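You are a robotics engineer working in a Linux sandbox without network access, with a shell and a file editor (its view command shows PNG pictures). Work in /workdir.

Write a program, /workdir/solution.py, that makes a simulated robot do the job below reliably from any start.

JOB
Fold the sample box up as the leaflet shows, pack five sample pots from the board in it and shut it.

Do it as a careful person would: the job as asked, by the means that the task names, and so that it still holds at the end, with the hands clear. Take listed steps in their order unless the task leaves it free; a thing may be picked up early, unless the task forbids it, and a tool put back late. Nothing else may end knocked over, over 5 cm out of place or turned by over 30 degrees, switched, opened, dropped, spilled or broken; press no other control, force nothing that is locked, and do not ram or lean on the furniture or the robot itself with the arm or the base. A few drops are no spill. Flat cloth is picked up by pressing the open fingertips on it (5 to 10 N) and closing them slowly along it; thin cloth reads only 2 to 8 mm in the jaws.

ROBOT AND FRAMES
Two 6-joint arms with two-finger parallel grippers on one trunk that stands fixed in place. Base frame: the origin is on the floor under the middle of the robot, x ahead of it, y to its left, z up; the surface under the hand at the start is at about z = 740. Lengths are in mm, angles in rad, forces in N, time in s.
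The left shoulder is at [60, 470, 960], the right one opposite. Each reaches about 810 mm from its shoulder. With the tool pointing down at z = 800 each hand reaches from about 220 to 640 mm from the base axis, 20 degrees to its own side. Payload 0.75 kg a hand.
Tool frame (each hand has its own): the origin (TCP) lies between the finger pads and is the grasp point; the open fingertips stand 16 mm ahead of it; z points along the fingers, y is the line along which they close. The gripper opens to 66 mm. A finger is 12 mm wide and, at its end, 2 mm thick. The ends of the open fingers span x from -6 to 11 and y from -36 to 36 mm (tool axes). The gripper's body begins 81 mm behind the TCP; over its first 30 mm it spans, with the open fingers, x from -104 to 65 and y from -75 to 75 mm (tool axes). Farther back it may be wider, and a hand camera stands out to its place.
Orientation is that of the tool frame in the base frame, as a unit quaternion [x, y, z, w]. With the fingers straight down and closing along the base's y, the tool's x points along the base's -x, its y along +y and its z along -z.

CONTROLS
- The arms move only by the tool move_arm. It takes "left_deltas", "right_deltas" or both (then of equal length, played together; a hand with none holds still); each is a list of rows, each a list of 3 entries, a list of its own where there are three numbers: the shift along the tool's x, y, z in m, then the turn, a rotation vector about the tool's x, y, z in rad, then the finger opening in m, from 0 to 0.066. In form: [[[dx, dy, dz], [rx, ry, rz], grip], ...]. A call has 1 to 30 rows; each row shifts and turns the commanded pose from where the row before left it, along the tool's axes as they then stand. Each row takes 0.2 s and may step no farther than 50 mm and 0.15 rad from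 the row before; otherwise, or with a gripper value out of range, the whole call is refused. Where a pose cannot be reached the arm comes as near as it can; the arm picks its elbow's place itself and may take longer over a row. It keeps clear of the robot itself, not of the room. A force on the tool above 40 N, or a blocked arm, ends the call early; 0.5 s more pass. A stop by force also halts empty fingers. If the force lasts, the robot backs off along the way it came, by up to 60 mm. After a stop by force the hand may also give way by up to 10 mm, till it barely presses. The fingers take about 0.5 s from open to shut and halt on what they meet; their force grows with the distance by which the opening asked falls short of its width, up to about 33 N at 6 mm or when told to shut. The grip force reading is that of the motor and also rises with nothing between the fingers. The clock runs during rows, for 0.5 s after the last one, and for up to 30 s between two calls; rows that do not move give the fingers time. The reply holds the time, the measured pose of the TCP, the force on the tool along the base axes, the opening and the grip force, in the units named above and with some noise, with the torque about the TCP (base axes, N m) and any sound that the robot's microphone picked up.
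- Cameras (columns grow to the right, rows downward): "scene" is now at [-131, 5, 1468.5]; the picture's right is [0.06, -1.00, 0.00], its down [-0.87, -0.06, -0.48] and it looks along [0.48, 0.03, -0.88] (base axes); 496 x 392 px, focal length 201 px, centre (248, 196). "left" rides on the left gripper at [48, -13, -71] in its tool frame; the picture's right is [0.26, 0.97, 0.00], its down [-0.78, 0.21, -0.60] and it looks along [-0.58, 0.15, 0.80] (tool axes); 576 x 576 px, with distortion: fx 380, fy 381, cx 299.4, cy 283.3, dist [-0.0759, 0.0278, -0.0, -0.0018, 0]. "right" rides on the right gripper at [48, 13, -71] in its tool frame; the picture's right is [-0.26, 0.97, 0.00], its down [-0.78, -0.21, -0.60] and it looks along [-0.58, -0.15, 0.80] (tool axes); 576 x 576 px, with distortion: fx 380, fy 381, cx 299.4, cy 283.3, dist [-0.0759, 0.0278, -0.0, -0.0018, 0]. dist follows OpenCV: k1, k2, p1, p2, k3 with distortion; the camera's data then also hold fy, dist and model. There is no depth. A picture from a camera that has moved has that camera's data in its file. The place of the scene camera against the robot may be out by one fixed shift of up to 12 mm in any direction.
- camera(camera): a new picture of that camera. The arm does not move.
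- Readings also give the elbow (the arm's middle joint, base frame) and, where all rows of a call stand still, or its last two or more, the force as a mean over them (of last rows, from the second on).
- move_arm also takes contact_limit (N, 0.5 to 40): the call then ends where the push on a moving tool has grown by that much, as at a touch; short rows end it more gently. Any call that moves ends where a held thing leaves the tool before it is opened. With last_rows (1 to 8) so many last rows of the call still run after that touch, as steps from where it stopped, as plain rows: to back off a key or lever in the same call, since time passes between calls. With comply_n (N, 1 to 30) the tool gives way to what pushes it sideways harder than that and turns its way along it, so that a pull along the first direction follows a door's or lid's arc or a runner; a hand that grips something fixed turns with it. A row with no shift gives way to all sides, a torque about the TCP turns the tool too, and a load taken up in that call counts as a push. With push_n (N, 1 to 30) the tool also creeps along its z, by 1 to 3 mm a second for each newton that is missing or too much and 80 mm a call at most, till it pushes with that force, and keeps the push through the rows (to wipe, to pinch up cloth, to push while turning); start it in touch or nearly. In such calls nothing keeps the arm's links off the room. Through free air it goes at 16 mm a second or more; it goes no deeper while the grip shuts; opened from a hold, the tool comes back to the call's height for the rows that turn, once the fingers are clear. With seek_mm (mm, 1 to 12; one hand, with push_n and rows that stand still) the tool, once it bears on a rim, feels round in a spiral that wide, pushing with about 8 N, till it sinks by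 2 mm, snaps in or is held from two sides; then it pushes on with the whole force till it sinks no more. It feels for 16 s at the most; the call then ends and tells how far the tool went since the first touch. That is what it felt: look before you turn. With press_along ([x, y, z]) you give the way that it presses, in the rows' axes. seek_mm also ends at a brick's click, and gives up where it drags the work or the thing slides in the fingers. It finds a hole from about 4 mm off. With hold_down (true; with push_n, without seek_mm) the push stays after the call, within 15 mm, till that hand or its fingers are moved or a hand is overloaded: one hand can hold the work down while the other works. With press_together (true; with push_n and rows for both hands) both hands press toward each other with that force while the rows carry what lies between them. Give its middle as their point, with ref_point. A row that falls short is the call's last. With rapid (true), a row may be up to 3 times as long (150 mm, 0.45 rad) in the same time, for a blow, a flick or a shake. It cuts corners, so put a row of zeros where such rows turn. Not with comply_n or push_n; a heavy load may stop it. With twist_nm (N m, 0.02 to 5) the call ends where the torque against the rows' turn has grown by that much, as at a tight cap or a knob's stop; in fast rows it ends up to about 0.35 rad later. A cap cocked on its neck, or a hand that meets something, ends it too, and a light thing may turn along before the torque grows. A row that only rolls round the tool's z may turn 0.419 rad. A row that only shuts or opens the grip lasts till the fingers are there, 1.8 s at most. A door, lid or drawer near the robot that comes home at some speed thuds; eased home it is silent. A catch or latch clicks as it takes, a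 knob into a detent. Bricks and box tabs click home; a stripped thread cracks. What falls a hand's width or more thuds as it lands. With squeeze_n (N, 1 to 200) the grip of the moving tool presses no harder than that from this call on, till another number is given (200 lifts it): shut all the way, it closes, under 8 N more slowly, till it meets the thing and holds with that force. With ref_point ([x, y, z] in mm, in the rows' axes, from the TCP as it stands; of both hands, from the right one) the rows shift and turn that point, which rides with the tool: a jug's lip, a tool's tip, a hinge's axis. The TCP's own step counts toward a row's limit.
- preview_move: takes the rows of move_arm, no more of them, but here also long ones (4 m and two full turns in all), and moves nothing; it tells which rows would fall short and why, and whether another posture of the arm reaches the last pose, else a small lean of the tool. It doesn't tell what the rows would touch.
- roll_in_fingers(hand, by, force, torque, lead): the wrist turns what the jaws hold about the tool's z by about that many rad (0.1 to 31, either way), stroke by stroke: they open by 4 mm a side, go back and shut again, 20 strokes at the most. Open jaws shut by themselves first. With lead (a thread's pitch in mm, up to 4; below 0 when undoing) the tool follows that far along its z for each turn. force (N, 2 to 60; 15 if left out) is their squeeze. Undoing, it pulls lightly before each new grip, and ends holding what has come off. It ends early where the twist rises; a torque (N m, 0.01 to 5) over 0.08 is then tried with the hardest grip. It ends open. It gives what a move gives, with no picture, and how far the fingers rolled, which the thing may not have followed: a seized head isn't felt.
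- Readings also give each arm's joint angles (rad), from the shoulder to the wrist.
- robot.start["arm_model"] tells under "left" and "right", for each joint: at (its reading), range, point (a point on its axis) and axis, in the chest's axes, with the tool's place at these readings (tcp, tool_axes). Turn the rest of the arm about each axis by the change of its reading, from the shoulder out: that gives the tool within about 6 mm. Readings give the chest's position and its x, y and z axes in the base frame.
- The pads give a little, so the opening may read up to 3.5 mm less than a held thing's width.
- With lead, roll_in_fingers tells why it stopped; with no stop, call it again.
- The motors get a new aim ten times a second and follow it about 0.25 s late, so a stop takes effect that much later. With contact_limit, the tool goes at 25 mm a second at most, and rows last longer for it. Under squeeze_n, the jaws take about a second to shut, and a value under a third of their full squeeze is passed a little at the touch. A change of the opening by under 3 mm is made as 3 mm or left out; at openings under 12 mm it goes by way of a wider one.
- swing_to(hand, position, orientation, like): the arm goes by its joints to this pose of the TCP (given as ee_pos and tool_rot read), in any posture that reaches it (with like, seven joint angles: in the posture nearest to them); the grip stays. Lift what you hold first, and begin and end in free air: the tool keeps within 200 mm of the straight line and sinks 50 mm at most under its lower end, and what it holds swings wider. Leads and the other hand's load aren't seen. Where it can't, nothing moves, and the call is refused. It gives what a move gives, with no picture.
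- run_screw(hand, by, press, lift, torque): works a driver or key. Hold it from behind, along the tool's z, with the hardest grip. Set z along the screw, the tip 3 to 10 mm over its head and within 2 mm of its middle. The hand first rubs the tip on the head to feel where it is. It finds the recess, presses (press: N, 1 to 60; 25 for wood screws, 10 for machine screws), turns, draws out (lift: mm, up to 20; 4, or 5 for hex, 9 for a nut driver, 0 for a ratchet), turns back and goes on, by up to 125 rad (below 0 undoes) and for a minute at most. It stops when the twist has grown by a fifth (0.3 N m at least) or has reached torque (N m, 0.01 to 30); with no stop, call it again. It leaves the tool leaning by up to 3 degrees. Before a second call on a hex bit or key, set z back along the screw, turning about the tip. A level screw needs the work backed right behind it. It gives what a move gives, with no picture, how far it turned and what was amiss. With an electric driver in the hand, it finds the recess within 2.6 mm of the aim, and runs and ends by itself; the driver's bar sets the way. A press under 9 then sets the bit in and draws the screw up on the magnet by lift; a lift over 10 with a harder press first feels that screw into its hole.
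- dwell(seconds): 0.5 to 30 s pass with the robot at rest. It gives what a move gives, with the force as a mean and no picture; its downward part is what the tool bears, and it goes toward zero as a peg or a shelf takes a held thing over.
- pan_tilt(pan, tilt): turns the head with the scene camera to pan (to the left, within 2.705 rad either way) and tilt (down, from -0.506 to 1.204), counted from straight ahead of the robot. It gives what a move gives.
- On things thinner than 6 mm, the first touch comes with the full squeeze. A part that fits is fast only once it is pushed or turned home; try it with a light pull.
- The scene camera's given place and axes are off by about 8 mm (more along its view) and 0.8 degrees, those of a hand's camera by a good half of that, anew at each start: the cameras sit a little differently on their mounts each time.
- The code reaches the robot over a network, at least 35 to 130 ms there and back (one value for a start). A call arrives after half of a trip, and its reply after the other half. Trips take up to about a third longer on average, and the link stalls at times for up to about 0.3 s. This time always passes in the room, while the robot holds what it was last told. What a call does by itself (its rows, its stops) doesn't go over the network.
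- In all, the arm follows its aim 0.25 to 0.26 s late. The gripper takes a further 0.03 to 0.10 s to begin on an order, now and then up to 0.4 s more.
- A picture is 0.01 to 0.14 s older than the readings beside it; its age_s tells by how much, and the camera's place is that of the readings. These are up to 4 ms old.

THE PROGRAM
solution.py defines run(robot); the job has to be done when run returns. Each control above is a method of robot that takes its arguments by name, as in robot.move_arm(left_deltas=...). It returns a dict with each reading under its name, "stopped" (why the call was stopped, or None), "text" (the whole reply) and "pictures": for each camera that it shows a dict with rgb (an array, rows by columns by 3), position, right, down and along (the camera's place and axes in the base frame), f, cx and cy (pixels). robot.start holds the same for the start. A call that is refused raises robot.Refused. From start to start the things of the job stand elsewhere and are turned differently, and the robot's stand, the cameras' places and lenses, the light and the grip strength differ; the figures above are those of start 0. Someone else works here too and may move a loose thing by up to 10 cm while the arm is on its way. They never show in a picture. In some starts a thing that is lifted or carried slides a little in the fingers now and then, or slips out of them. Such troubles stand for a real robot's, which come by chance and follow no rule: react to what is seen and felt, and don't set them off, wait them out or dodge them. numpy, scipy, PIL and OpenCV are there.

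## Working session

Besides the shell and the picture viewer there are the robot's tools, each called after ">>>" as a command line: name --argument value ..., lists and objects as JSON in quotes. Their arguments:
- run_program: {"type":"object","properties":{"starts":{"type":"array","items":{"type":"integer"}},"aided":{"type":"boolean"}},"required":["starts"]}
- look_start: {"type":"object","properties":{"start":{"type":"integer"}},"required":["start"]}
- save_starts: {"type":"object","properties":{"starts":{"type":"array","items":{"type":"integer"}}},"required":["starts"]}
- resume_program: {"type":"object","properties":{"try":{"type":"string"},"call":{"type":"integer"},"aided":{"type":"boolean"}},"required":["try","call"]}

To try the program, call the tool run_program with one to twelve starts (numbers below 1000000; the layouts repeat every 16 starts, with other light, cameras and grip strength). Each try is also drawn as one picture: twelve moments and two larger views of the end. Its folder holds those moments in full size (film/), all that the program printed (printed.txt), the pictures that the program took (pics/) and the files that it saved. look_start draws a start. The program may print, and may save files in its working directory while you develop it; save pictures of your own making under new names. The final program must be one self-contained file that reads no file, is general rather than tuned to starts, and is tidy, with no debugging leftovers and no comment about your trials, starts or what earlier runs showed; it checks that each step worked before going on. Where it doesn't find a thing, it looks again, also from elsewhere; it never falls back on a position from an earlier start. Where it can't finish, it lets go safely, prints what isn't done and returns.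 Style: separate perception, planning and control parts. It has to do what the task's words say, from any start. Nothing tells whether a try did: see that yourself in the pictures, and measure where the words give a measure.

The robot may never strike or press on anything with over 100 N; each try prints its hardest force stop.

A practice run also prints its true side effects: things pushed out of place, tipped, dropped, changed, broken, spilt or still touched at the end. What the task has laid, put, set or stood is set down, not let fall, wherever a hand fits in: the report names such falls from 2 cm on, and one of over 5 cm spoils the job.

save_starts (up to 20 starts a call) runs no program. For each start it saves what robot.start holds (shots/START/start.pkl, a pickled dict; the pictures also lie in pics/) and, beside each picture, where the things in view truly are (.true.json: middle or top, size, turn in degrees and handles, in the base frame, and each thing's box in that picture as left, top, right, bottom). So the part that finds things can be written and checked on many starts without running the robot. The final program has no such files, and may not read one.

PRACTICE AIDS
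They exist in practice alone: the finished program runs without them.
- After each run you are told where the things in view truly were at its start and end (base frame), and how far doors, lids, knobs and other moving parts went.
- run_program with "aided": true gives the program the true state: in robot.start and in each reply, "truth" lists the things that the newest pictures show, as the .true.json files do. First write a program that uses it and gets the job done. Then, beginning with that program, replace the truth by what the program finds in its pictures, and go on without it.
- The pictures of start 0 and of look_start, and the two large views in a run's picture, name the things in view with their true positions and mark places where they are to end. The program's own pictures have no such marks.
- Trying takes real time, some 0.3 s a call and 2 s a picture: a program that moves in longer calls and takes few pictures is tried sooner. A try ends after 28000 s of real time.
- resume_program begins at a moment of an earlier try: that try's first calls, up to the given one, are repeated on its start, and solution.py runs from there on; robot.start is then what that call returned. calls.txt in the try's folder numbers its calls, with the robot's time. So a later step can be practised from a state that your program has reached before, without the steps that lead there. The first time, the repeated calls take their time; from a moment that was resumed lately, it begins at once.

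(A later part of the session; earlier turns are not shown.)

```bash
cd /workdir; cat src/a_base.py
```

```text
"""Fold a roll-end sample box, pack five pots in it and shut it.

Parts: geometry, models (arms, hands, box), perception, planning, control, and the job itself.
Lengths are in mm. Joint angles are in rad, all other angles in degrees. The box frame has its origin on the table
under the middle of the base panel, Y toward the lid and X to the right as seen from the front wall.
"""
import contextlib
import functools
import itertools
import re
from dataclasses import dataclass, field, replace

import cv2
import numpy as np
from scipy.ndimage import distance_transform_edt, map_coordinates
from scipy.sparse import coo_matrix
from scipy.sparse.csgraph import dijkstra
from scipy.spatial import cKDTree
from scipy.spatial.distance import cdist
from scipy.spatial.transform import Rotation, Slerp


class Trouble(Exception):
    """A step cannot go on as it was planned."""


# ======================================================================================================================
# Geometry
# ======================================================================================================================

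X, Y, Z = np.eye(3)


def sind(angle):
    return np.sin(np.radians(angle))


def cosd(angle):
    return np.cos(np.radians(angle))


def unit(v):
    v = np.asarray(v, float)
    return v / np.maximum(np.linalg.norm(v, axis=-1, keepdims=True), 1e-12)


def spin(axis, angle):
    """Rotation matrices about coordinate axis 0, 1 or 2 for any array of angles in rad."""
    angle = np.asarray(angle, float)
    i, j = (axis + 1) % 3, (axis + 2) % 3
    rot = np.zeros(angle.shape + (3, 3))
    rot[..., axis, axis] = 1
    rot[..., i, i] = rot[..., j, j] = np.cos(angle)
    rot[..., j, i] = np.sin(angle)
    rot[..., i, j] = -rot[..., j, i]
    return rot


def turn(axis, degrees):
    return spin(axis, np.radians(degrees))


def from_rotvec(v):
    return cv2.Rodrigues(np.asarray(v, float))[0]


def to_rotvec(rot):
    return Rotation.from_matrix(rot).as_rotvec()


def rotate(rot, v):
    return (rot @ np.asarray(v, float)[..., None])[..., 0]


def wrap(degrees):
    return (degrees + 180.0) % 360.0 - 180.0


def vectors(x, y, z):
    return np.stack(np.broadcast_arrays(x, y, z), axis=-1).astype(float)


def ramp(start, end, step):
    """Even values after start, up to and with end, at most step apart."""
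    start, end = np.asarray(start, float), np.asarray(end, float)
    count = max(1, int(np.ceil(np.linalg.norm(end - start) / step)))
    return np.linspace(start, end, count + 1)[1:]


def polyline(points, step):
    points = np.asarray(points, float)
    return np.concatenate([points[:1]] + [ramp(a, b, step) for a, b in zip(points, points[1:])])


@dataclass
class Frame:
    origin: np.ndarray
    rot: np.ndarray

    @staticmethod
    def flat(x, y, yaw, z=0.0):
        return Frame(np.array([x, y, z], float), turn(2, yaw))

    @staticmethod
    def of_step(step):
        """The frame that is shifted by the first three numbers and turned by the last three."""
        return Frame(np.array(step[:3], float), from_rotvec(np.radians(step[3:])))

    def __matmul__(self, inner):
        return Frame(self.out(inner.origin), self.rot @ inner.rot)

    def inverse(self):
        return Frame(self.into(np.zeros(3)), self.rot.T)

    def out(self, points):
        return np.asarray(points, float) @ self.rot.T + self.origin

    def into(self, points):
        return (np.asarray(points, float) - self.origin) @ self.rot


@dataclass
class Solid:
    """A block whose upright edges may be rounded off, up to a cylinder."""
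    frame: Frame
    half: tuple
    rounding: float = 0.0

    def distance(self, points):
        beyond = np.abs(self.frame.into(points)) - self.half
        flat = beyond[..., :2] + self.rounding
        side = np.hypot(*np.moveaxis(np.maximum(flat, 0), -1, 0)) + np.minimum(flat.max(-1), 0) - self.rounding
        top = beyond[..., 2]
        return np.hypot(np.maximum(side, 0), np.maximum(top, 0)) + np.minimum(np.maximum(side, top), 0)

    def hides(self, eye, points, margin=0.0):
        start = self.frame.into(eye)
        ray = self.frame.into(points) - start + 1e-9
        half = np.add(self.half, margin)
        one, other = (-half - start) / ray, (half - start) / ray
        return np.maximum(np.minimum(one, other).max(-1), 0) < np.minimum(np.maximum(one, other).min(-1), 1)


# ======================================================================================================================
# Models: arms and hands
# ======================================================================================================================

HANDS = ('left', 'right')
OTHER = {'left': 'right', 'right': 'left'}
TABLE_Z = 740.0
SHOULDER = {'left': np.array([60.0, 470.0, 960.0]), 'right': np.array([60.0, -470.0, 960.0])}
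UPPER_ARM, FOREARM, WRIST_TO_TCP = np.array([59.5, 0.0, 300.0]), 300.0, 199.8
JOINT_RANGE = np.array([[-3.054, 3.054], [-1.815, 1.2217], [0.3, 3.107], [-3.054, 3.054], [0.25, 2.199], [-3.054, 3.054]])
JOINT_STIFFNESS = np.array([75.0, 262.0, 330.0, 70.0, 145.0, 18.0])
FULL_GAP, TIP_AHEAD, PADS = 66.0, 16.0, np.array([4.0, 0.0, 8.0])
TABLE = Solid(Frame.flat(510, 200, 0, TABLE_Z), (290, 500, 100))
PLINTH = Solid(Frame.flat(-67, 0, 0, 805), (250, 700, 33))
COLUMN = Solid(Frame.flat(0, 0, 0, 400), (85, 85, 400), 85)


class Arm:
    """Where the links of one arm are, for an array of joint angles."""

    def __init__(self, hand, q):
        q = np.asarray(q, float)
        waist = spin(2, q[..., 0])
        upper = waist @ spin(1, q[..., 1])
        fore = upper @ spin(1, q[..., 2])
        rolled = fore @ spin(2, q[..., 3])
        self.rot = rolled @ spin(1, q[..., 4]) @ spin(2, q[..., 5])
        self.shoulder = np.broadcast_to(SHOULDER[hand], q.shape[:-1] + (3,))
        self.elbow = self.shoulder + upper @ UPPER_ARM
        self.wrist = self.elbow + fore[..., 2] * FOREARM
        self.tcp = self.wrist + self.rot[..., 2] * WRIST_TO_TCP
        self.axes = np.stack([waist[..., 2], waist[..., 1], waist[..., 1], fore[..., 2], rolled[..., 1],
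                              self.rot[..., 2]], axis=-2)
        self.pivots = np.stack([self.shoulder] * 2 + [self.elbow] + [self.wrist] * 3, axis=-2)

    def torques(self, point, force):
        """Joint torques in N m that go with a force at a point of the hand."""
        levers = np.cross(self.axes, point[..., None, :] - self.pivots)
        return (levers * np.asarray(force, float)[..., None, :]).sum(-1) / 1000

    def weight_torques(self):
        fore = self.wrist - self.elbow
        masses = [(0.8, self.shoulder + 0.75 * (self.elbow - self.shoulder), 1), (0.35, self.elbow + 0.35 * fore, 2),
                  (0.42, self.elbow + 0.83 * fore, 3), (0.12, self.wrist + 46 * self.rot[..., 2], 4),
                  (0.75, self.wrist + self.rot @ np.array([-10.0, 0.0, 110.0]), 5)]
        return sum(self.torques(place, -9.81 * mass * Z) * (np.arange(6) <= last) for mass, place, last in masses)

    def balls(self, gap):
        """Centres of the balls that cover fingers, hand and forearm, in the order of BALL_RADII."""
        hand = hand_balls(gap) @ np.swapaxes(self.rot, -1, -2) + self.tcp[..., None, :]
        fore = self.wrist[..., None, :] + FOREARM_BALLS[:, None] * (self.elbow - self.wrist)[..., None, :]
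        return np.concatenate([hand, fore], axis=-2)


def solve_arm(hand, tcp, rot):
    """Joint angles for tool poses, elbow up and wrist bent down. Beyond its length the arm is stretched out."""
    x, y, z = np.moveaxis(tcp - rot[..., 2] * WRIST_TO_TCP - SHOULDER[hand], -1, 0)
    upper, offset = np.linalg.norm(UPPER_ARM), np.arctan2(UPPER_ARM[0], UPPER_ARM[2])
    cosine = np.clip((x * x + y * y + z * z - upper ** 2 - FOREARM ** 2) / (2 * upper * FOREARM), -1, 1)
    bend = np.arccos(cosine)
    waist = np.arctan2(y, x)
    shoulder = np.arctan2(np.hypot(x, y), z) - np.arctan2(FOREARM * np.sin(bend), upper + FOREARM * cosine) - offset
    wrist = np.swapaxes(spin(2, waist) @ spin(1, shoulder + bend + offset), -1, -2) @ rot
    return np.stack([waist, shoulder, bend + offset, np.arctan2(wrist[..., 1, 2], wrist[..., 0, 2]),
                     np.arccos(np.clip(wrist[..., 2, 2], -1, 1)), np.arctan2(wrist[..., 2, 1], -wrist[..., 2, 0])], -1)


def cover_hand():
    """Balls (x, y, z, radius) in the tool frame, for shut fingers, and the finger that each one rides on."""
    finger = [(x, y, z, r) for xs, y, z, r in [((1, 7), 1.7, 13, 2.6), ((-1, 9), 4, 4, 4), ((-3, 10), 6, -6, 6),
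                                               ((-5, 12), 9, -18, 8), ((-10, 3, 16), 13, -33, 10),
                                               ((-16, 2, 19), 16, -48, 12), ((-10, 10), 17, -64, 12)] for x in xs]
    body = [(x, y, -85, 13) for x in (-9, 9) for y in (-64, -43, -21, 0, 21, 43, 64)]
    body += [(x, y, z, 20) for x in (-19, -2) for y in (-13, 13) for z in (-110, -135)]
    body += [(x, y, z, 17) for x, z in ((-97, -113), (-76, -121), (-50, -118)) for y in (-9, 9)]
    body += [(x, y, -84, 14) for x in (32, 52) for y in (-13, 13)]
    body += [(-3, 0, z, 40) for z in (-165, -195)]
    balls = [(x, side * y, z, r) for side in (-1, 1) for x, y, z, r in finger] + body
    return np.array(balls, float), np.repeat([-1.0, 1.0, 0.0], [len(finger), len(finger), len(body)])


HAND_BALLS, BALL_SIDES = cover_hand()
FOREARM_BALLS = np.linspace(0.15, 0.9, 6)
BALL_RADII = np.r_[HAND_BALLS[:, 3], np.full(len(FOREARM_BALLS), 36.0)]
ON_FINGER = np.r_[BALL_SIDES != 0, np.zeros(len(FOREARM_BALLS), bool)]


def hand_balls(gap):
    return HAND_BALLS[:, :3] + np.multiply.outer(np.asarray(gap, float) / 2, BALL_SIDES)[..., None] * Y


def hand_rot(heading=0.0, tilt=0.0, lean=0.0, flip=1):
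    """Fingers down, closing along the heading; the wrist tilts toward the heading and leans to the left of it.

    The finger at flip * y of the tool is the one that lies ahead."""
    upright = np.array([[0.0, flip, 0.0], [flip, 0.0, 0.0], [0.0, 0.0, -1.0]])
    return turn(2, heading) @ turn(1, tilt) @ turn(0, -np.asarray(lean, float)) @ upright


def fingertip(rot, side=0, gap=0.0):
    """In the tool frame, the lowest point of one finger's end (side +-1) or the point between the two (side 0)."""
    return vectors(4 - 5 * np.clip(10 * rot[..., 2, 0], -1, 1), np.multiply(side, gap) / 2, TIP_AHEAD)


@dataclass
class Stroke:
    """Poses of a hand in a row, with the finger gap, the opening to ask for, and the force to exert at the tip."""
    tcp: np.ndarray
    rot: np.ndarray
    tip: np.ndarray
    gap: np.ndarray
    grip: np.ndarray
    force: np.ndarray

    @staticmethod
    def of_tip(points, rot, gap=0.0, side=0, grip=None, force=(0, 0, 0)):
        points, rot = np.atleast_2d(np.asarray(points, float)), np.asarray(rot, float).reshape(-1, 3, 3)
        count = max(len(points), len(rot), np.size(gap), np.size(grip), len(np.atleast_2d(force)))
        rot, gap = np.broadcast_to(rot, (count, 3, 3)), np.broadcast_to(np.asarray(gap, float), count)
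        points = np.broadcast_to(points, (count, 3))
        grip = np.clip(np.broadcast_to(gap if grip is None else grip, count), 0, FULL_GAP)
        return Stroke(points - rotate(rot, fingertip(rot, side, gap)), rot, points, gap, grip,
                      np.broadcast_to(np.asarray(force, float), (count, 3)))

    @staticmethod
    def of_pads(points, rot, gap=0.0):
        """Poses with the middle of the finger pads at these points."""
        return Stroke.of_tip(points + rotate(rot, fingertip(rot) - PADS), rot, gap)

    def __len__(self):
        return len(self.tcp)

    def __add__(self, other):
        return Stroke(*(np.concatenate(pair) for pair in zip(vars(self).values(), vars(other).values())))

    def __getitem__(self, rows):
        rows = [rows] if np.isscalar(rows) else rows
        return Stroke(*(part[rows] for part in vars(self).values()))

    def placed(self, frame):
        return Stroke(frame.out(self.tcp), frame.rot @ self.rot, frame.out(self.tip), self.gap, self.grip,
                      self.force @ frame.rot.T)

    def shifted(self, by):
        return replace(self, tcp=self.tcp + by, tip=self.tip + by)

    def turned(self, rot):
        """The same way of the tip, with the hand turned about it."""
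        return replace(self, tcp=self.tip + (self.tcp - self.tip) @ rot.T, rot=rot @ self.rot)

    def onward(self, by, step):
        """A straight move on from the last pose."""
        shifts = ramp(np.zeros(3), by, step)
        return self[[-1] * len(shifts)].shifted(shifts)

    def pushing(self, force):
        return replace(self, force=np.broadcast_to(np.asarray(force, float), self.force.shape))

    def widened(self, by):
        """The same way of one fingertip, with the other finger so much farther from it."""
        across = self.rot[..., 1]
        side = np.sign(((self.tip - self.tcp) * across).sum(-1, keepdims=True))
        return replace(self, tcp=self.tcp - side * across * by / 2, gap=self.gap + by, grip=np.clip(self.grip + by, 0, FULL_GAP))

    def opened(self, gap):
        return replace(self, gap=np.full(len(self), float(gap)), grip=np.full(len(self), float(gap)))


# ======================================================================================================================
# Models: the box and the things around it
# ======================================================================================================================

CARD = 3.0
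POT_RADIUS, POT_HEIGHT, POT_LID, POT_COUNT = 21.0, 25.0, 9.0, 5
BOARD_HALF = (80.0, 120.0, 4.5)
LEAFLET_SHEET = np.array([(-210, -96.5, 0), (210, -96.5, 0), (210, 40, 265), (-210, 40, 265)])
TAB_SPAN, TAB_LENGTH, SLOT_SPAN, SLOT_ROW = (39, 72), 2.8, (38, 74), (-69.5, -65.5)


@dataclass
class Panel:
    """A panel of the flat blank: its outline, the middle of its crease, and the heading from it to its parent."""
    parent: str
    crease: tuple
    heading: float
    outline: list

    def __post_init__(self):
        self.outline = np.array(self.outline, float)
        self.frame = Frame.flat(*self.crease, self.heading)
        self.length = -self.frame.into(vectors(*self.outline.T, 0))[:, 0].min()

    def mirrored(self):
        return Panel(self.parent.replace('right', 'left'), (-self.crease[0], self.crease[1]), 180 - self.heading,
                     self.outline[::-1] * (-1, 1))

    def folded(self, angle):
        """The move that takes the flat panel to this angle against its parent."""
        hinge = self.frame.origin + Z * CARD / 2
        rot = self.frame.rot @ turn(1, angle) @ self.frame.rot.T
        return Frame(hinge - rot @ hinge, rot)


def cut_blank():
    def both(half):
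        return half + [(-x, y) for x, y in half[::-1]]

    panels = {
        'base': Panel('', (0, 0), 0, both([(101.5, -74), (101.5, 74)])),
        'right side': Panel('base', (101.5, 0), 180, [(101.5, -70.7), (150.8, -70.7), (150.8, 70.8), (101.5, 70.8)]),
        'right front ear': Panel('right side', (126, -70.7), 90,
                                 [(104.2, -70.7), (104.2, -129.8), (139, -129.8), (148.7, -110), (148.7, -70.7)]),
        'right back ear': Panel('right side', (126, 70.8), -90,
                                [(103.5, 70.8), (148.5, 70.8), (148.5, 108.5), (138.5, 128.6), (103.5, 128.6)]),
        'front wall': Panel('base', (0, -74), 90, both([(102.4, -123.4), (102.4, -74)])),
        'wall top': Panel('front wall', (0, -123.4), 90, both([(98.3, -130.1), (98.5, -123.4)])),
        'inner wall': Panel('wall top', (0, -130.1), 90, both([(96.7, -175.6), (98.3, -130.1)])),
        'back wall': Panel('base', (0, 74), -90, both([(101.3, 74), (101.3, 123.2)])),
        'lid': Panel('back wall', (0, 123.2), -90, both([(96.8, 123.2), (96.8, 261.2)])),
        'right lid wing': Panel('lid', (96.8, 207), 180, [(96.8, 129), (106.5, 133), (115.8, 140.7), (125.7, 153.5),
                                                          (136.4, 174.6), (136.4, 239), (96.8, 253.8)]),
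        'lid flap': Panel('lid', (0, 261.5), -90, both([(90.8, 261.5), (79.3, 300)])),
    }
    panels.update({name.replace('right', 'left'): p.mirrored() for name, p in panels.items() if 'right' in name})
    return panels


PANELS = cut_blank()


def lineage(name):
    """A panel and those that it hangs on."""
    return [name] + lineage(PANELS[name].parent) if name else []


@dataclass
class Box:
    x: float
    y: float
    yaw: float
    angles: dict = field(default_factory=lambda: dict.fromkeys(list(PANELS)[1:], 0.0))

    @property
    def frame(self):
        return on_table(self.place)

    @property
    def place(self):
        return np.array([self.x, self.y, self.yaw])

    def at(self, place):
        return Box(*map(float, place), dict(self.angles))

    def bent(self, angles):
        return Box(self.x, self.y, self.yaw, {**self.angles, **angles})

    def panel_frames(self):
        """For each panel, the frame that takes its points in the flat blank to where they now are."""
        frames = {'base': self.frame}
        for name, angle in self.angles.items():
            frames[name] = frames[PANELS[name].parent] @ PANELS[name].folded(angle)
        return frames

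    def solids(self):
        result = {}
        for name, frame in self.panel_frames().items():
            low, high = PANELS[name].outline.min(0), PANELS[name].outline.max(0)
            result[name] = Solid(frame @ Frame.flat(*(low + high) / 2, 0, CARD / 2), (*(high - low) / 2, CARD / 2))
        return result

    def raised_solids(self):
        return {name: solid for name, solid in self.solids().items() if solid.frame.origin[2] > TABLE_Z + 1.5 * CARD}

    def rim(self, step, hung_on=('base',)):
        """Points along the outlines of these panels and of all that hang on them."""
        rims = [frame.out(polyline(vectors(*np.r_[PANELS[name].outline, PANELS[name].outline[:1]].T, CARD / 2), step)[1:])
                for name, frame in self.panel_frames().items() if set(lineage(name)) & set(hung_on)]
        return np.concatenate([np.empty((0, 3)), *rims])


def apart(box, other):
    """How far the corners of two bases lie from each other, at the most."""
    corners = vectors(*PANELS['base'].outline.T, 0)
    return np.linalg.norm(box.frame.out(corners) - other.frame.out(corners), axis=1).max()


def on_table(place):
    return Frame.flat(*place, TABLE_Z)


def board_solid(place):
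    return Solid(on_table(place) @ Frame.flat(0, 0, 0, BOARD_HALF[2]), BOARD_HALF)


def leaflet_solids(place):
    """The leaning sheet and the plate that it stands on."""
    if place is None:
        return []
    (half, foot, _), (_, top, height) = LEAFLET_SHEET[1:3]
    sheet = Frame(np.array([0, (foot + top) / 2, height / 2]), turn(0, np.degrees(np.arctan2(height, top - foot))))
    return [Solid(on_table(place) @ sheet, (half, np.hypot(height, top - foot) / 2, 2)),
            Solid(on_table(place) @ Frame.flat(0, 0, 0, 10), (half, -foot, 10))]


def pot_solid(foot, margin=0.0):
    radius, half = POT_RADIUS + margin, POT_HEIGHT / 2
    return Solid(Frame.flat(foot[0], foot[1], 0, foot[2] + half), (radius, radius, half + margin), radius)


@dataclass
class World:
    """All that is known of the table: places of box, board and leaflet, feet of loose pots, spots of packed ones."""
    box: Box
    board: np.ndarray
    leaflet: np.ndarray
    pots: list
    packed: list = field(default_factory=list)

    def things(self):
        return [board_solid(self.board), *leaflet_solids(self.leaflet), *map(pot_solid, self.pots)]

    def fixtures(self):
        return [PLINTH, COLUMN, *self.things()]

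    def screens(self):
        """The things that may hide a part of the box."""
        return self.things() + self.contents()

    def contents(self):
        return [pot_solid(self.box.frame.out([x, y, CARD])) for x, y in self.packed]

    def foot(self, x, y):
        """The point on which a pot would stand here: in the box, on the board or on the table."""
        point = np.array([x, y, TABLE_Z])
        return point + Z * (CARD if self.in_box(point) else 2 * BOARD_HALF[2] * (board_solid(self.board).distance(point + Z) < 0))

    def in_box(self, point):
        return bool((np.abs(self.box.frame.into(point)[:2]) < PANELS['base'].outline.max(0)).all())

    def may_stand(self, x, y):
        """Whether a pot outside the box can be here."""
        point = self.foot(x, y) + POT_HEIGHT * Z
        return not self.in_box(point) and all(solid.distance(point) > 0 for solid in [PLINTH, *leaflet_solids(self.leaflet)])

    def without(self, pot):
        return replace(self, pots=[other for other in self.pots if np.linalg.norm(other - pot) > POT_RADIUS])

    def bent(self, angles):
        return replace(self, box=self.box.bent(angles))

    def at(self, place):
        return replace(self, box=self.box.at(place))
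```

```bash
cd /workdir; cat src/d_control.py; cat dev/h.py; cat tmp/p3.py; cat tmp/v3.py; cat tmp/v4.py
```

```text
# ======================================================================================================================
# Control
# ======================================================================================================================

SAG = np.array([0.0, 2.1, 2.0, 6.0, 3.0, 0.0]) / 1000
FRICTION = np.array([0.3, 5.6, 4.5, 2.3, 3.3, 2.5]) / 1000
FRICTION_PER_LOAD = np.array([0.0, 1.0, 1.0, 5.0, 3.0, 0.0]) / 1000
ROW_SHIFT, ROW_TURN, ROW_JOINT, ROWS_PER_CALL, MOST_PAUSES, MOST_ERROR = 42.0, 0.14, 0.17, 30, 8, 9.0


@dataclass
class Servo:
    """What is known of one arm: the joint angles ordered and aimed at, and the way that each joint last went."""
    ordered: np.ndarray
    aim: np.ndarray
    grip: float
    drift: np.ndarray = field(default_factory=lambda: np.zeros(6))


class Rig:
    """Moves the soft arms to true poses, allowing for their calibration, sag, friction and load."""

    def __init__(self, robot):
        self.robot, self.reading, self.clicks = robot, robot.start, 0
        self.calibration = first_calibrations(robot.start)
        self.servo = {hand: Servo(self.read_joints(hand), self.read_joints(hand), self.gap(hand)) for hand in HANDS}

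    def forget_calibration(self):
        self.calibration = first_calibrations(self.robot.start)

    def read_joints(self, hand):
        return read_joints(self.reading, hand)

    def joints(self, hand):
        return self.read_joints(hand) + self.calibration[hand].joints

    def gap(self, hand):
        return read_gap(self.reading, hand)

    def balls(self, hand):
        return Arm(hand, self.joints(hand)).balls(self.gap(hand))[None]

    def force(self, hand):
        return np.array(self.reading[hand + '_ft_force'], float)

    def torque(self, hand):
        return np.array(self.reading[hand + '_torque'], float)

    def pose(self, hand, side=0):
        """Where the hand truly is, as a stroke of one pose."""
        arm, gap = Arm(hand, self.joints(hand)), self.gap(hand)
        tip = arm.tcp + self.calibration[hand].shift + arm.rot @ fingertip(arm.rot, side, gap)
        return Stroke.of_tip(tip, arm.rot, gap, side, self.servo[hand].grip)

    def locate(self, hand, stroke):
        """Where the point of the hand truly is that the stroke's last pose has as its tip."""
        now = self.pose(hand)
        return now.tcp[0] + now.rot[0] @ stroke.rot[-1].T @ (stroke.tip[-1] - stroke.tcp[-1])

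    def within_reach(self, hand, stroke):
        return joint_room(hand, solve_arm(hand, stroke.tcp - self.calibration[hand].shift, stroke.rot)) > -15

    def follow(self, hand, stroke, **options):
        """Plays a stroke; tells whether it ran to its end."""
        calibration = self.calibration[hand]
        if not self.within_reach(hand, stroke).all():
            raise Trouble(f'a pose is beyond the reach of the {hand} arm')
        joints = solve_arm(hand, stroke.tcp - calibration.shift, stroke.rot)
        load = Arm(hand, joints).torques(stroke.tip - calibration.shift, stroke.force)
        return self.follow_joints(hand, joints, stroke.grip, load, **options)

    def follow_joints(self, hand, joints, grips, load=0.0, carrying=False, **options):
        """Unless a thing is being carried, it is no reason to stop that the fingers lose touch."""
        servo, other = self.servo[hand], self.servo[OTHER[hand]]
        orders, grips = self.orders_for(hand, joints, load), np.broadcast_to(grips, len(joints))
        done, pauses = 0, 0
        while done < len(orders):
            rows, served, kept = [], [], other.ordered
            for number in range(done, len(orders)):
                more = self.rows_between(hand, servo.ordered, orders[number], grips[number])
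                if len(rows) + len(more) > ROWS_PER_CALL and rows:
                    break
                rows, served = rows + more, served + [number] * len(more)
                servo.ordered, servo.grip = orders[number], float(grips[number])
            done = served[-1] + 1
            if not self.call('move_arm', **{hand + '_deltas': rows}, **options):
                row, pauses = re.search(r'row (\d+).*left the tool', self.reading['stopped']), pauses + 1
                if carrying or not row or pauses > MOST_PAUSES:
                    return False
                self.restore(OTHER[hand], kept)
                done = min(served[int(row[1]) - 1] + 1, len(orders) - 1)
        return True

    def orders_for(self, hand, joints, load):
        servo, aims = self.servo[hand], joints - self.calibration[hand].joints
        weights = Arm(hand, joints).weight_torques()
        orders = aims + load / JOINT_STIFFNESS - SAG * weights
        for aim, order, weight in zip(aims, orders, weights):
            servo.drift, servo.aim = np.clip(servo.drift + (aim - servo.aim) / 0.004, -1, 1), aim
            order += servo.drift * (FRICTION + FRICTION_PER_LOAD * np.abs(weight))
        return np.clip(orders, JOINT_RANGE[:, 0] + 0.002, JOINT_RANGE[:, 1] - 0.002)

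    def restore(self, hand, order):
        """Gives a hand back the order that a stop has taken from it."""
        servo = self.servo[hand]
        rows, servo.ordered = self.rows_between(hand, servo.ordered, order, servo.grip), order
        self.call('move_arm', **{hand + '_deltas': rows})

    @staticmethod
    def rows_between(hand, start, end, grip):
        for count in itertools.count(max(1, int(np.ceil(np.abs(end - start).max() / ROW_JOINT)))):
            arm = Arm(hand, np.linspace(start, end, count + 1))
            back = np.swapaxes(arm.rot[:-1], 1, 2)
            shifts, turns = rotate(back, np.diff(arm.tcp, axis=0)), to_rotvec(back @ arm.rot[1:])
            if np.linalg.norm(shifts, axis=1).max() <= ROW_SHIFT and np.linalg.norm(turns, axis=1).max() <= ROW_TURN:
                return [[list(shift / 1000), list(by), float(grip) / 1000] for shift, by in zip(shifts, turns)]

    def call(self, control, **arguments):
        try:
            self.reading = getattr(self.robot, control)(**arguments)
        except self.robot.Refused as refusal:
            for hand in HANDS:
                self.lose_step(hand)
            raise Trouble(f'{control} was refused: {refusal}') from None
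        self.clicks += str(self.reading.get('heard')).count('click')
        if self.reading['stopped']:
            for hand in HANDS:
                self.lose_step(hand)
        return not self.reading['stopped']

    def lose_step(self, hand):
        """After a stop the robot holds the arm where it is, without pushing; its aim is no longer known exactly."""
        self.servo[hand].ordered = self.read_joints(hand) - SAG * Arm(hand, self.joints(hand)).weight_torques()

    def regain_step(self, hand):
        """In free air, sets the robot's aim to the one on record, which rows can only change by steps."""
        arm = Arm(hand, self.servo[hand].ordered)
        with contextlib.suppress(Trouble):
            self.call('swing_to', hand=hand, position=arm.tcp.tolist(), orientation=Rotation.from_matrix(arm.rot).as_quat().tolist(),
                      like=list(self.reading[hand + '_joint angles']))

    def move(self, hand, stroke, **options):
        if not self.follow(hand, stroke, **options):
            raise Trouble(f'the {hand} hand was stopped: {self.reading["stopped"]}')

    def wait(self, seconds):
        self.call('dwell', seconds=seconds)

    def touch(self, hand, stroke):
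        """Follows a stroke that ends on a level surface, and sets the hand's height by it; tells the error found."""
        calibration = self.calibration[hand]
        self.move(hand, stroke)
        error = self.locate(hand, stroke)[2] - stroke.tip[-1, 2]
        if abs(error) > MOST_ERROR:
            raise Trouble(f'the {hand} hand has not come down where it should')
        calibration.shift, self.servo[hand].aim = calibration.shift - Z * error, self.read_joints(hand)
        return error

    def press(self, hand, pose, newtons):
        """Feels for the level surface that the pose names, from just above it, and presses a fingertip on it."""
        calibration, shift = self.calibration[hand], self.calibration[hand].shift
        try:
            error = self.touch(hand, pose[[0] * 3].shifted(vectors(0, 0, [6, 3, 1])) + pose.pushing(-3 * Z))
            error += self.touch(hand, pose[[0, 0]].pushing(-newtons * Z))
            if abs(error) > MOST_ERROR or self.force(hand)[2] < newtons / 4:
                raise Trouble(f'the {hand} hand does not press where it should')
        except Trouble:
            calibration.shift = shift
            raise

    def picture(self, camera):
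        self.wait(0.5)
        reply = self.robot.camera(camera=camera)
        return View(camera, reply['pictures'][camera], self.reading, self.calibration)


# ---- development harness ----
import pickle,glob,io,time,os,traceback
np.set_printoptions(precision=1,suppress=True,linewidth=220)
G=globals()
import builtins,sys
OUT=[]
def print(*a,**k):
    OUT.append(' '.join(map(str,a)))
    if LOUD: builtins.print(*a,**k)
LOUD=False
def fail():
    t=traceback.format_exc(limit=-3);OUT.append(t);builtins.print(' | '.join(l.strip() for l in t.split('\n') if l.strip().startswith(('File','<','T','V','I','K','A','N')))[-400:])
class Pk(pickle.Pickler):
    def persistent_id(s,o):
        if isinstance(o,type) and G.get(o.__name__) is o and o.__module__==Trouble.__module__: return o.__name__
        if isinstance(o,Spy): return 'ROBOT'
class Up(pickle.Unpickler):
    robot=None
    def persistent_load(s,n): return s.robot if n=='ROBOT' else G[n]
def dumps(o): f=io.BytesIO();Pk(f).dump(o);return f.getvalue()
def loads(b,robot=None): u=Up(io.BytesIO(b));u.robot=robot;return u.load()
def ab(k): return ''.join(w[0] for w in k.split()).upper() if k!='lid' else 'LID'
class Spy:
    def __init__(s,robot):
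        s.r,s.Refused,s.start,s.truth,s.n=robot,robot.Refused,robot.start,{},0;s.log=[];s.take(robot.start)
    def take(s,r):
        pots=[t for t in r.get('truth') or [] if t['name']=='sample pot' and 'centre' in t]
        if pots: s.truth['pots']=pots
        for t in r.get('truth') or []: s.truth[t['name'].replace('sample box ','')]=t
        s.time=r.get('time',getattr(s,'time',0));s.last=r
    def __getattr__(s,k):
        f=getattr(s.r,k)
        def g(**kw):
            r=f(**kw);s.n+=1;s.take(r)
            s.log.append(f"{s.n} {k} "+' '.join(f"{h[0]} {np.round(r[h+'_ee_pos'],1)} F{np.round(r[h+'_ft_force'])} g{r[h+'_finger_gap']}" for h in HANDS if h+'_deltas' in kw)+f" {len(kw.get('left_deltas',kw.get('right_deltas',[])))}")
            if r.get('stopped') and 'left the tool' not in r['stopped']: print('\n'.join('      '+l for l in s.log[-3:]))
            if r.get('stopped'): print('   STOP',s.n,k,r['stopped'][:90])
            snd=[l for l in r.get('text','').split('\n') if re.search('click|sound|hear|thud|crack|microph',l)]
            if snd: print('   SOUND',s.n,snd,[k for k in r if re.search('sound|hear|mic',k)])
            if 'short' in r.get('text',''): print('   SHORT',s.n,[l for l in r['text'].split('\n') if 'short' in l][0][:160])
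            return r
        return g
    def box(s):
        t=s.truth['sample box'];return Box(*t['centre'][:2],t['yaw'],{n:s.truth.get(n,{}).get('now',0.) for n in list(PANELS)[1:]})
LAST={}
def show(b):
    ch={k:a for k,a in b.angles.items() if abs(a-LAST.get(k,0))>1.5};LAST.update(ch)
    return f"{b.x:.0f},{b.y:.0f},{b.yaw:.0f} "+' '.join(f'{ab(k)}:{a:.0f}' for k,a in ch.items())
class Dev(Job):
    snags=[];cheat=False;quiet=False;film=();false_alarm=False
    def __init__(s,robot,prev=None):
        s.spy=Spy(robot);s.marks={};s.looks=[];s.stage=None;s.extra={}
        if not robot.start.get('time',1)>0: Job.__init__(s,s.spy)
        else:
            for f in sorted(glob.glob('/workdir/runs/*/marks.pkl'))[::-1]:
                s.marks=pickle.load(open(f,'rb'))
                if any(abs(v[0]-robot.start['time'])<.35 for v in s.marks.values()): print(f);break
            else: raise Trouble('no mark')
            s.stage=min(list(s.marks)[::-1],key=lambda k:abs(s.marks[k][0]-robot.start['time']));t,s.spy.n,b=s.marks[s.stage]
            print('resume',s.stage,t,robot.start['time']);st,T=loads(b,s.spy);s.__dict__.update(st);s.spy.truth={**T,**s.spy.truth}
            s.marks={k:v for k,v in s.marks.items() if v[0]<=t}
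    def state(s): return {k:v for k,v in s.__dict__.items() if k not in('spy','marks','looks','stage')}
    def mark(s,name):
        while name in s.marks: name+="'"
        r=s.rig.reading;s.rig.reading={k:v for k,v in r.items() if k!='pictures'}
        s.marks[name]=(s.spy.time,s.spy.n,dumps((s.state(),s.spy.truth)));s.rig.reading=r
        print(f'== {name} call {s.spy.n} t {s.spy.time:.0f}',show(s.spy.box()) if 'sample box' in s.spy.truth else '')
    def do(s,name,f,*a):
        if name in s.marks: return
        f(*a);s.mark(name)
    def note(s,tag,*v):
        if not s.quiet: print('  ',tag,*[x if isinstance(x,str) else np.round(x,1) for x in v],'|',show(s.spy.box()) if 'sample box' in s.spy.truth else '')
    def tip(s,tag,hand,side=0):
        F=s.spy.box().frame;p=s.rig.pose(hand,side);s.note(f'{tag} {hand[0]}',F.into(p.tip[0]),s.rig.force(hand)@F.rot,s.rig.gap(hand))
    def trace(s,tag,hand,stroke,parts=1,**kw):
        for rows in np.array_split(np.arange(len(stroke)),parts):
            part=stroke[rows];s.rig.move(hand,part,**kw);F=s.world.box.frame
            s.note(tag,F.into(part.tip[-1]).round(),'err',(s.rig.locate(hand,part)-part.tip[-1])@F.rot,'F',(s.rig.force(hand)@F.rot).round(),s.rig.gap(hand))
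            if s.film: s.spy.camera(camera=hand);print('      ',' '.join(f'{ab(k)} {s.spy.box().frame.into(s.spy.truth[k]["centre"]).round()}' for k in s.film))
    def sight(s,view,reach=0,sweep=0,in_doubt=(),held=()):
        aided='sample box' in s.spy.truth
        s.looks.append(dumps(dict(n=s.spy.n,world=s.world,reach=reach,in_doubt=in_doubt,truth=s.spy.box() if aided else None,views=[packview(view)])))
        b,share=Job.sight(s,view,reach,sweep,in_doubt,held)
        if aided:
            t=s.spy.box();d=b.place-t.place;d[2]=wrap(d[2])
            print('   fit',s.spy.n,view.camera[0],reach,f'{share:.2f}',d,' '.join(f'{ab(k)}:{a-t.angles[k]:+.0f}' for k,a in b.angles.items() if abs(a-t.angles[k])>6))
        else: print('   fit',s.spy.n,view.camera[0],reach,f'{share:.2f}',b.place)
        return b,share
    def mark_before(s,plan,step):
        print('  plan',step.name,plan.hand,round(plan.merit),plan.way.cost);s.mark('before '+step.name)
    def carry(s,plan):
        print('  carry',plan.hand,plan.start.round(),plan.goal.round(),round(plan.merit),'lean',np.degrees(np.arccos(-plan.pick.rot[0,2,2])).round())
        Job.carry(s,plan);s.mark('pot')
    def work(s):
        if s.world is None: s.survey();s.mark('survey')
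        s.fold(FOLDING,CLOSING)
        if 'pots' not in s.done: s.pack()
        s.fold(CLOSING)
    def save(s):
        open('out.txt','w').write('\n'.join(OUT)+'\n');open('log.txt','w').write('\n'.join(s.spy.log));pickle.dump(s.marks,open('marks.pkl','wb'));pickle.dump(s.looks,open('looks.pkl','wb'))
def packview(v):
    d=dict(v.__dict__);d['tones']=cv2.imencode('.jpg',np.clip(np.exp(v.tones)-10,0,255).round().astype(np.uint8),[1,97,cv2.IMWRITE_JPEG_SAMPLING_FACTOR,cv2.IMWRITE_JPEG_SAMPLING_FACTOR_444])[1];d['blind']=np.packbits(v.blind);return d
def unpackview(d):
    v=View.__new__(View);v.__dict__.update(d);v.tones=np.log(cv2.imdecode(d['tones'],1).astype(np.float32)+10);v.blind=np.unpackbits(d['blind'])[:v.tones[...,0].size].reshape(v.tones.shape[:2])>0;return v
exec(open('tmp/p1.py').read().split("if __name__")[0])
def simulate(s,verbose=True):
    w=world(s);todo=[list(g) for g in FOLDING+CLOSING];out=[];t0=time.time();moved=False
    while todo:
        plans=[(choose(st.ways(w.box),w,AMPLE-5),st) for st in todo[0]]
        ok=[(p,st) for p,st in plans if p and (p.merit>=GOOD_ROOM or moved)]
        if ok:
            p,st=max(ok,key=lambda e:e[0].merit);w=w.bent(st.result);todo[0].remove(st);moved=False
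            out.append(f"{''.join(x[0] for x in st.name.split()).upper()}{p.hand[0]}{p.merit:.0f}")
            if not todo[0]: todo.pop(0)
            continue
        if moved: out.append('STUCK');break
        path=plan_station(w,todo);moved=True
        if path is None: out.append('NOSTATION '+todo[0][0].name);break
        legs=''
        while len(path)>1:
            p,part=plan_slide(w,path)
            if not p: legs+='X';break
            legs+=p.hand[0];w=w.at(part[-1]);path=path[len(part)-1:]
        out.append(f"->({w.box.x:.0f},{w.box.y:.0f},{wrap(w.box.yaw):.0f}){legs}")
    print(s,' '.join(out),f'{time.time()-t0:.0f}s',flush=True)
if __name__=='__main__':
    for s in eval(sys.argv[1]): simulate(s)
exec(open('solution.py').read())
from scipy.spatial import cKDTree
def L(run): return [loads(b) for b in pickle.load(open(f'{run}/looks.pkl','rb'))]
D=('back wall','lid');ON=np.array(['back wall' in lineage(n) for n in PANELS])
res=[]
for run in sorted(glob.glob('runs/10[78]_*'))[int(sys.argv[1])::2]:
    ls=[l for l in L(run) if l['reach']==54 and l['truth'] and l['truth'].angles['back wall']>20 and l['views'][0]['camera']!='scene']
    if not ls: continue
    for l in [ls[0],ls[-1]]+[l for l in ls[1:-1] if l['in_doubt']][:3]:
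        v=unpackview(l['views'][0]);w=l['world'];t=l['truth']
        b,sh=find_box(v,w.box,w.screens(),54,24,l['in_doubt'])
        known=Sighting(v,BoxShape(b,D),w.screens());ka=known.agreement();tree=cKDTree(known.pixels()[ka>.5])
        tried=grid(np.arange(0,112,4.),np.arange(0,112,2.17));rows=[]
        for a in tried:
            s=Sighting(v,BoxShape(b.bent(dict(zip(D,a)))),w.screens());ag=s.agreement();m=ON[s.edges.part];d=tree.query(s.pixels())[0]
            rows.append([m.sum(),ag[m].sum(),(~m).sum(),ag[~m].sum(),(m&(d>4)).sum(),ag[m&(d>4)].sum()])
        res.append((run,l['n'],[t.angles[k] for k in D],tried,np.array(rows)))
pickle.dump(res,open(f'tmp/v3_{sys.argv[1]}.pkl','wb'))
import pickle,numpy as np
res=sum((pickle.load(open(f'tmp/v3_{i}.pkl','rb')) for i in (0,1)),[])
V={'now':lambda r:r[:,1]-.6*r[:,0],'.5':lambda r:r[:,1]-.5*r[:,0],'all.5':lambda r:r[:,1]+r[:,3]-.5*(r[:,0]+r[:,2]),'ex.6':lambda r:r[:,5]-.6*r[:,4],'ex.5':lambda r:r[:,5]-.5*r[:,4],'ex.45':lambda r:r[:,5]-.45*r[:,4]}
print(list(V))
for run,n,t,tried,r in sorted(res,key=lambda e:e[:2]):
    print(run[5:],n,np.round(t),*[f'{a:4.0f},{b:3.0f}{"*" if max(abs(a-t[0]),abs(b-t[1]))>10 else " "}' for a,b in (tried[np.argmax(f(r))] for f in V.values())])
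```

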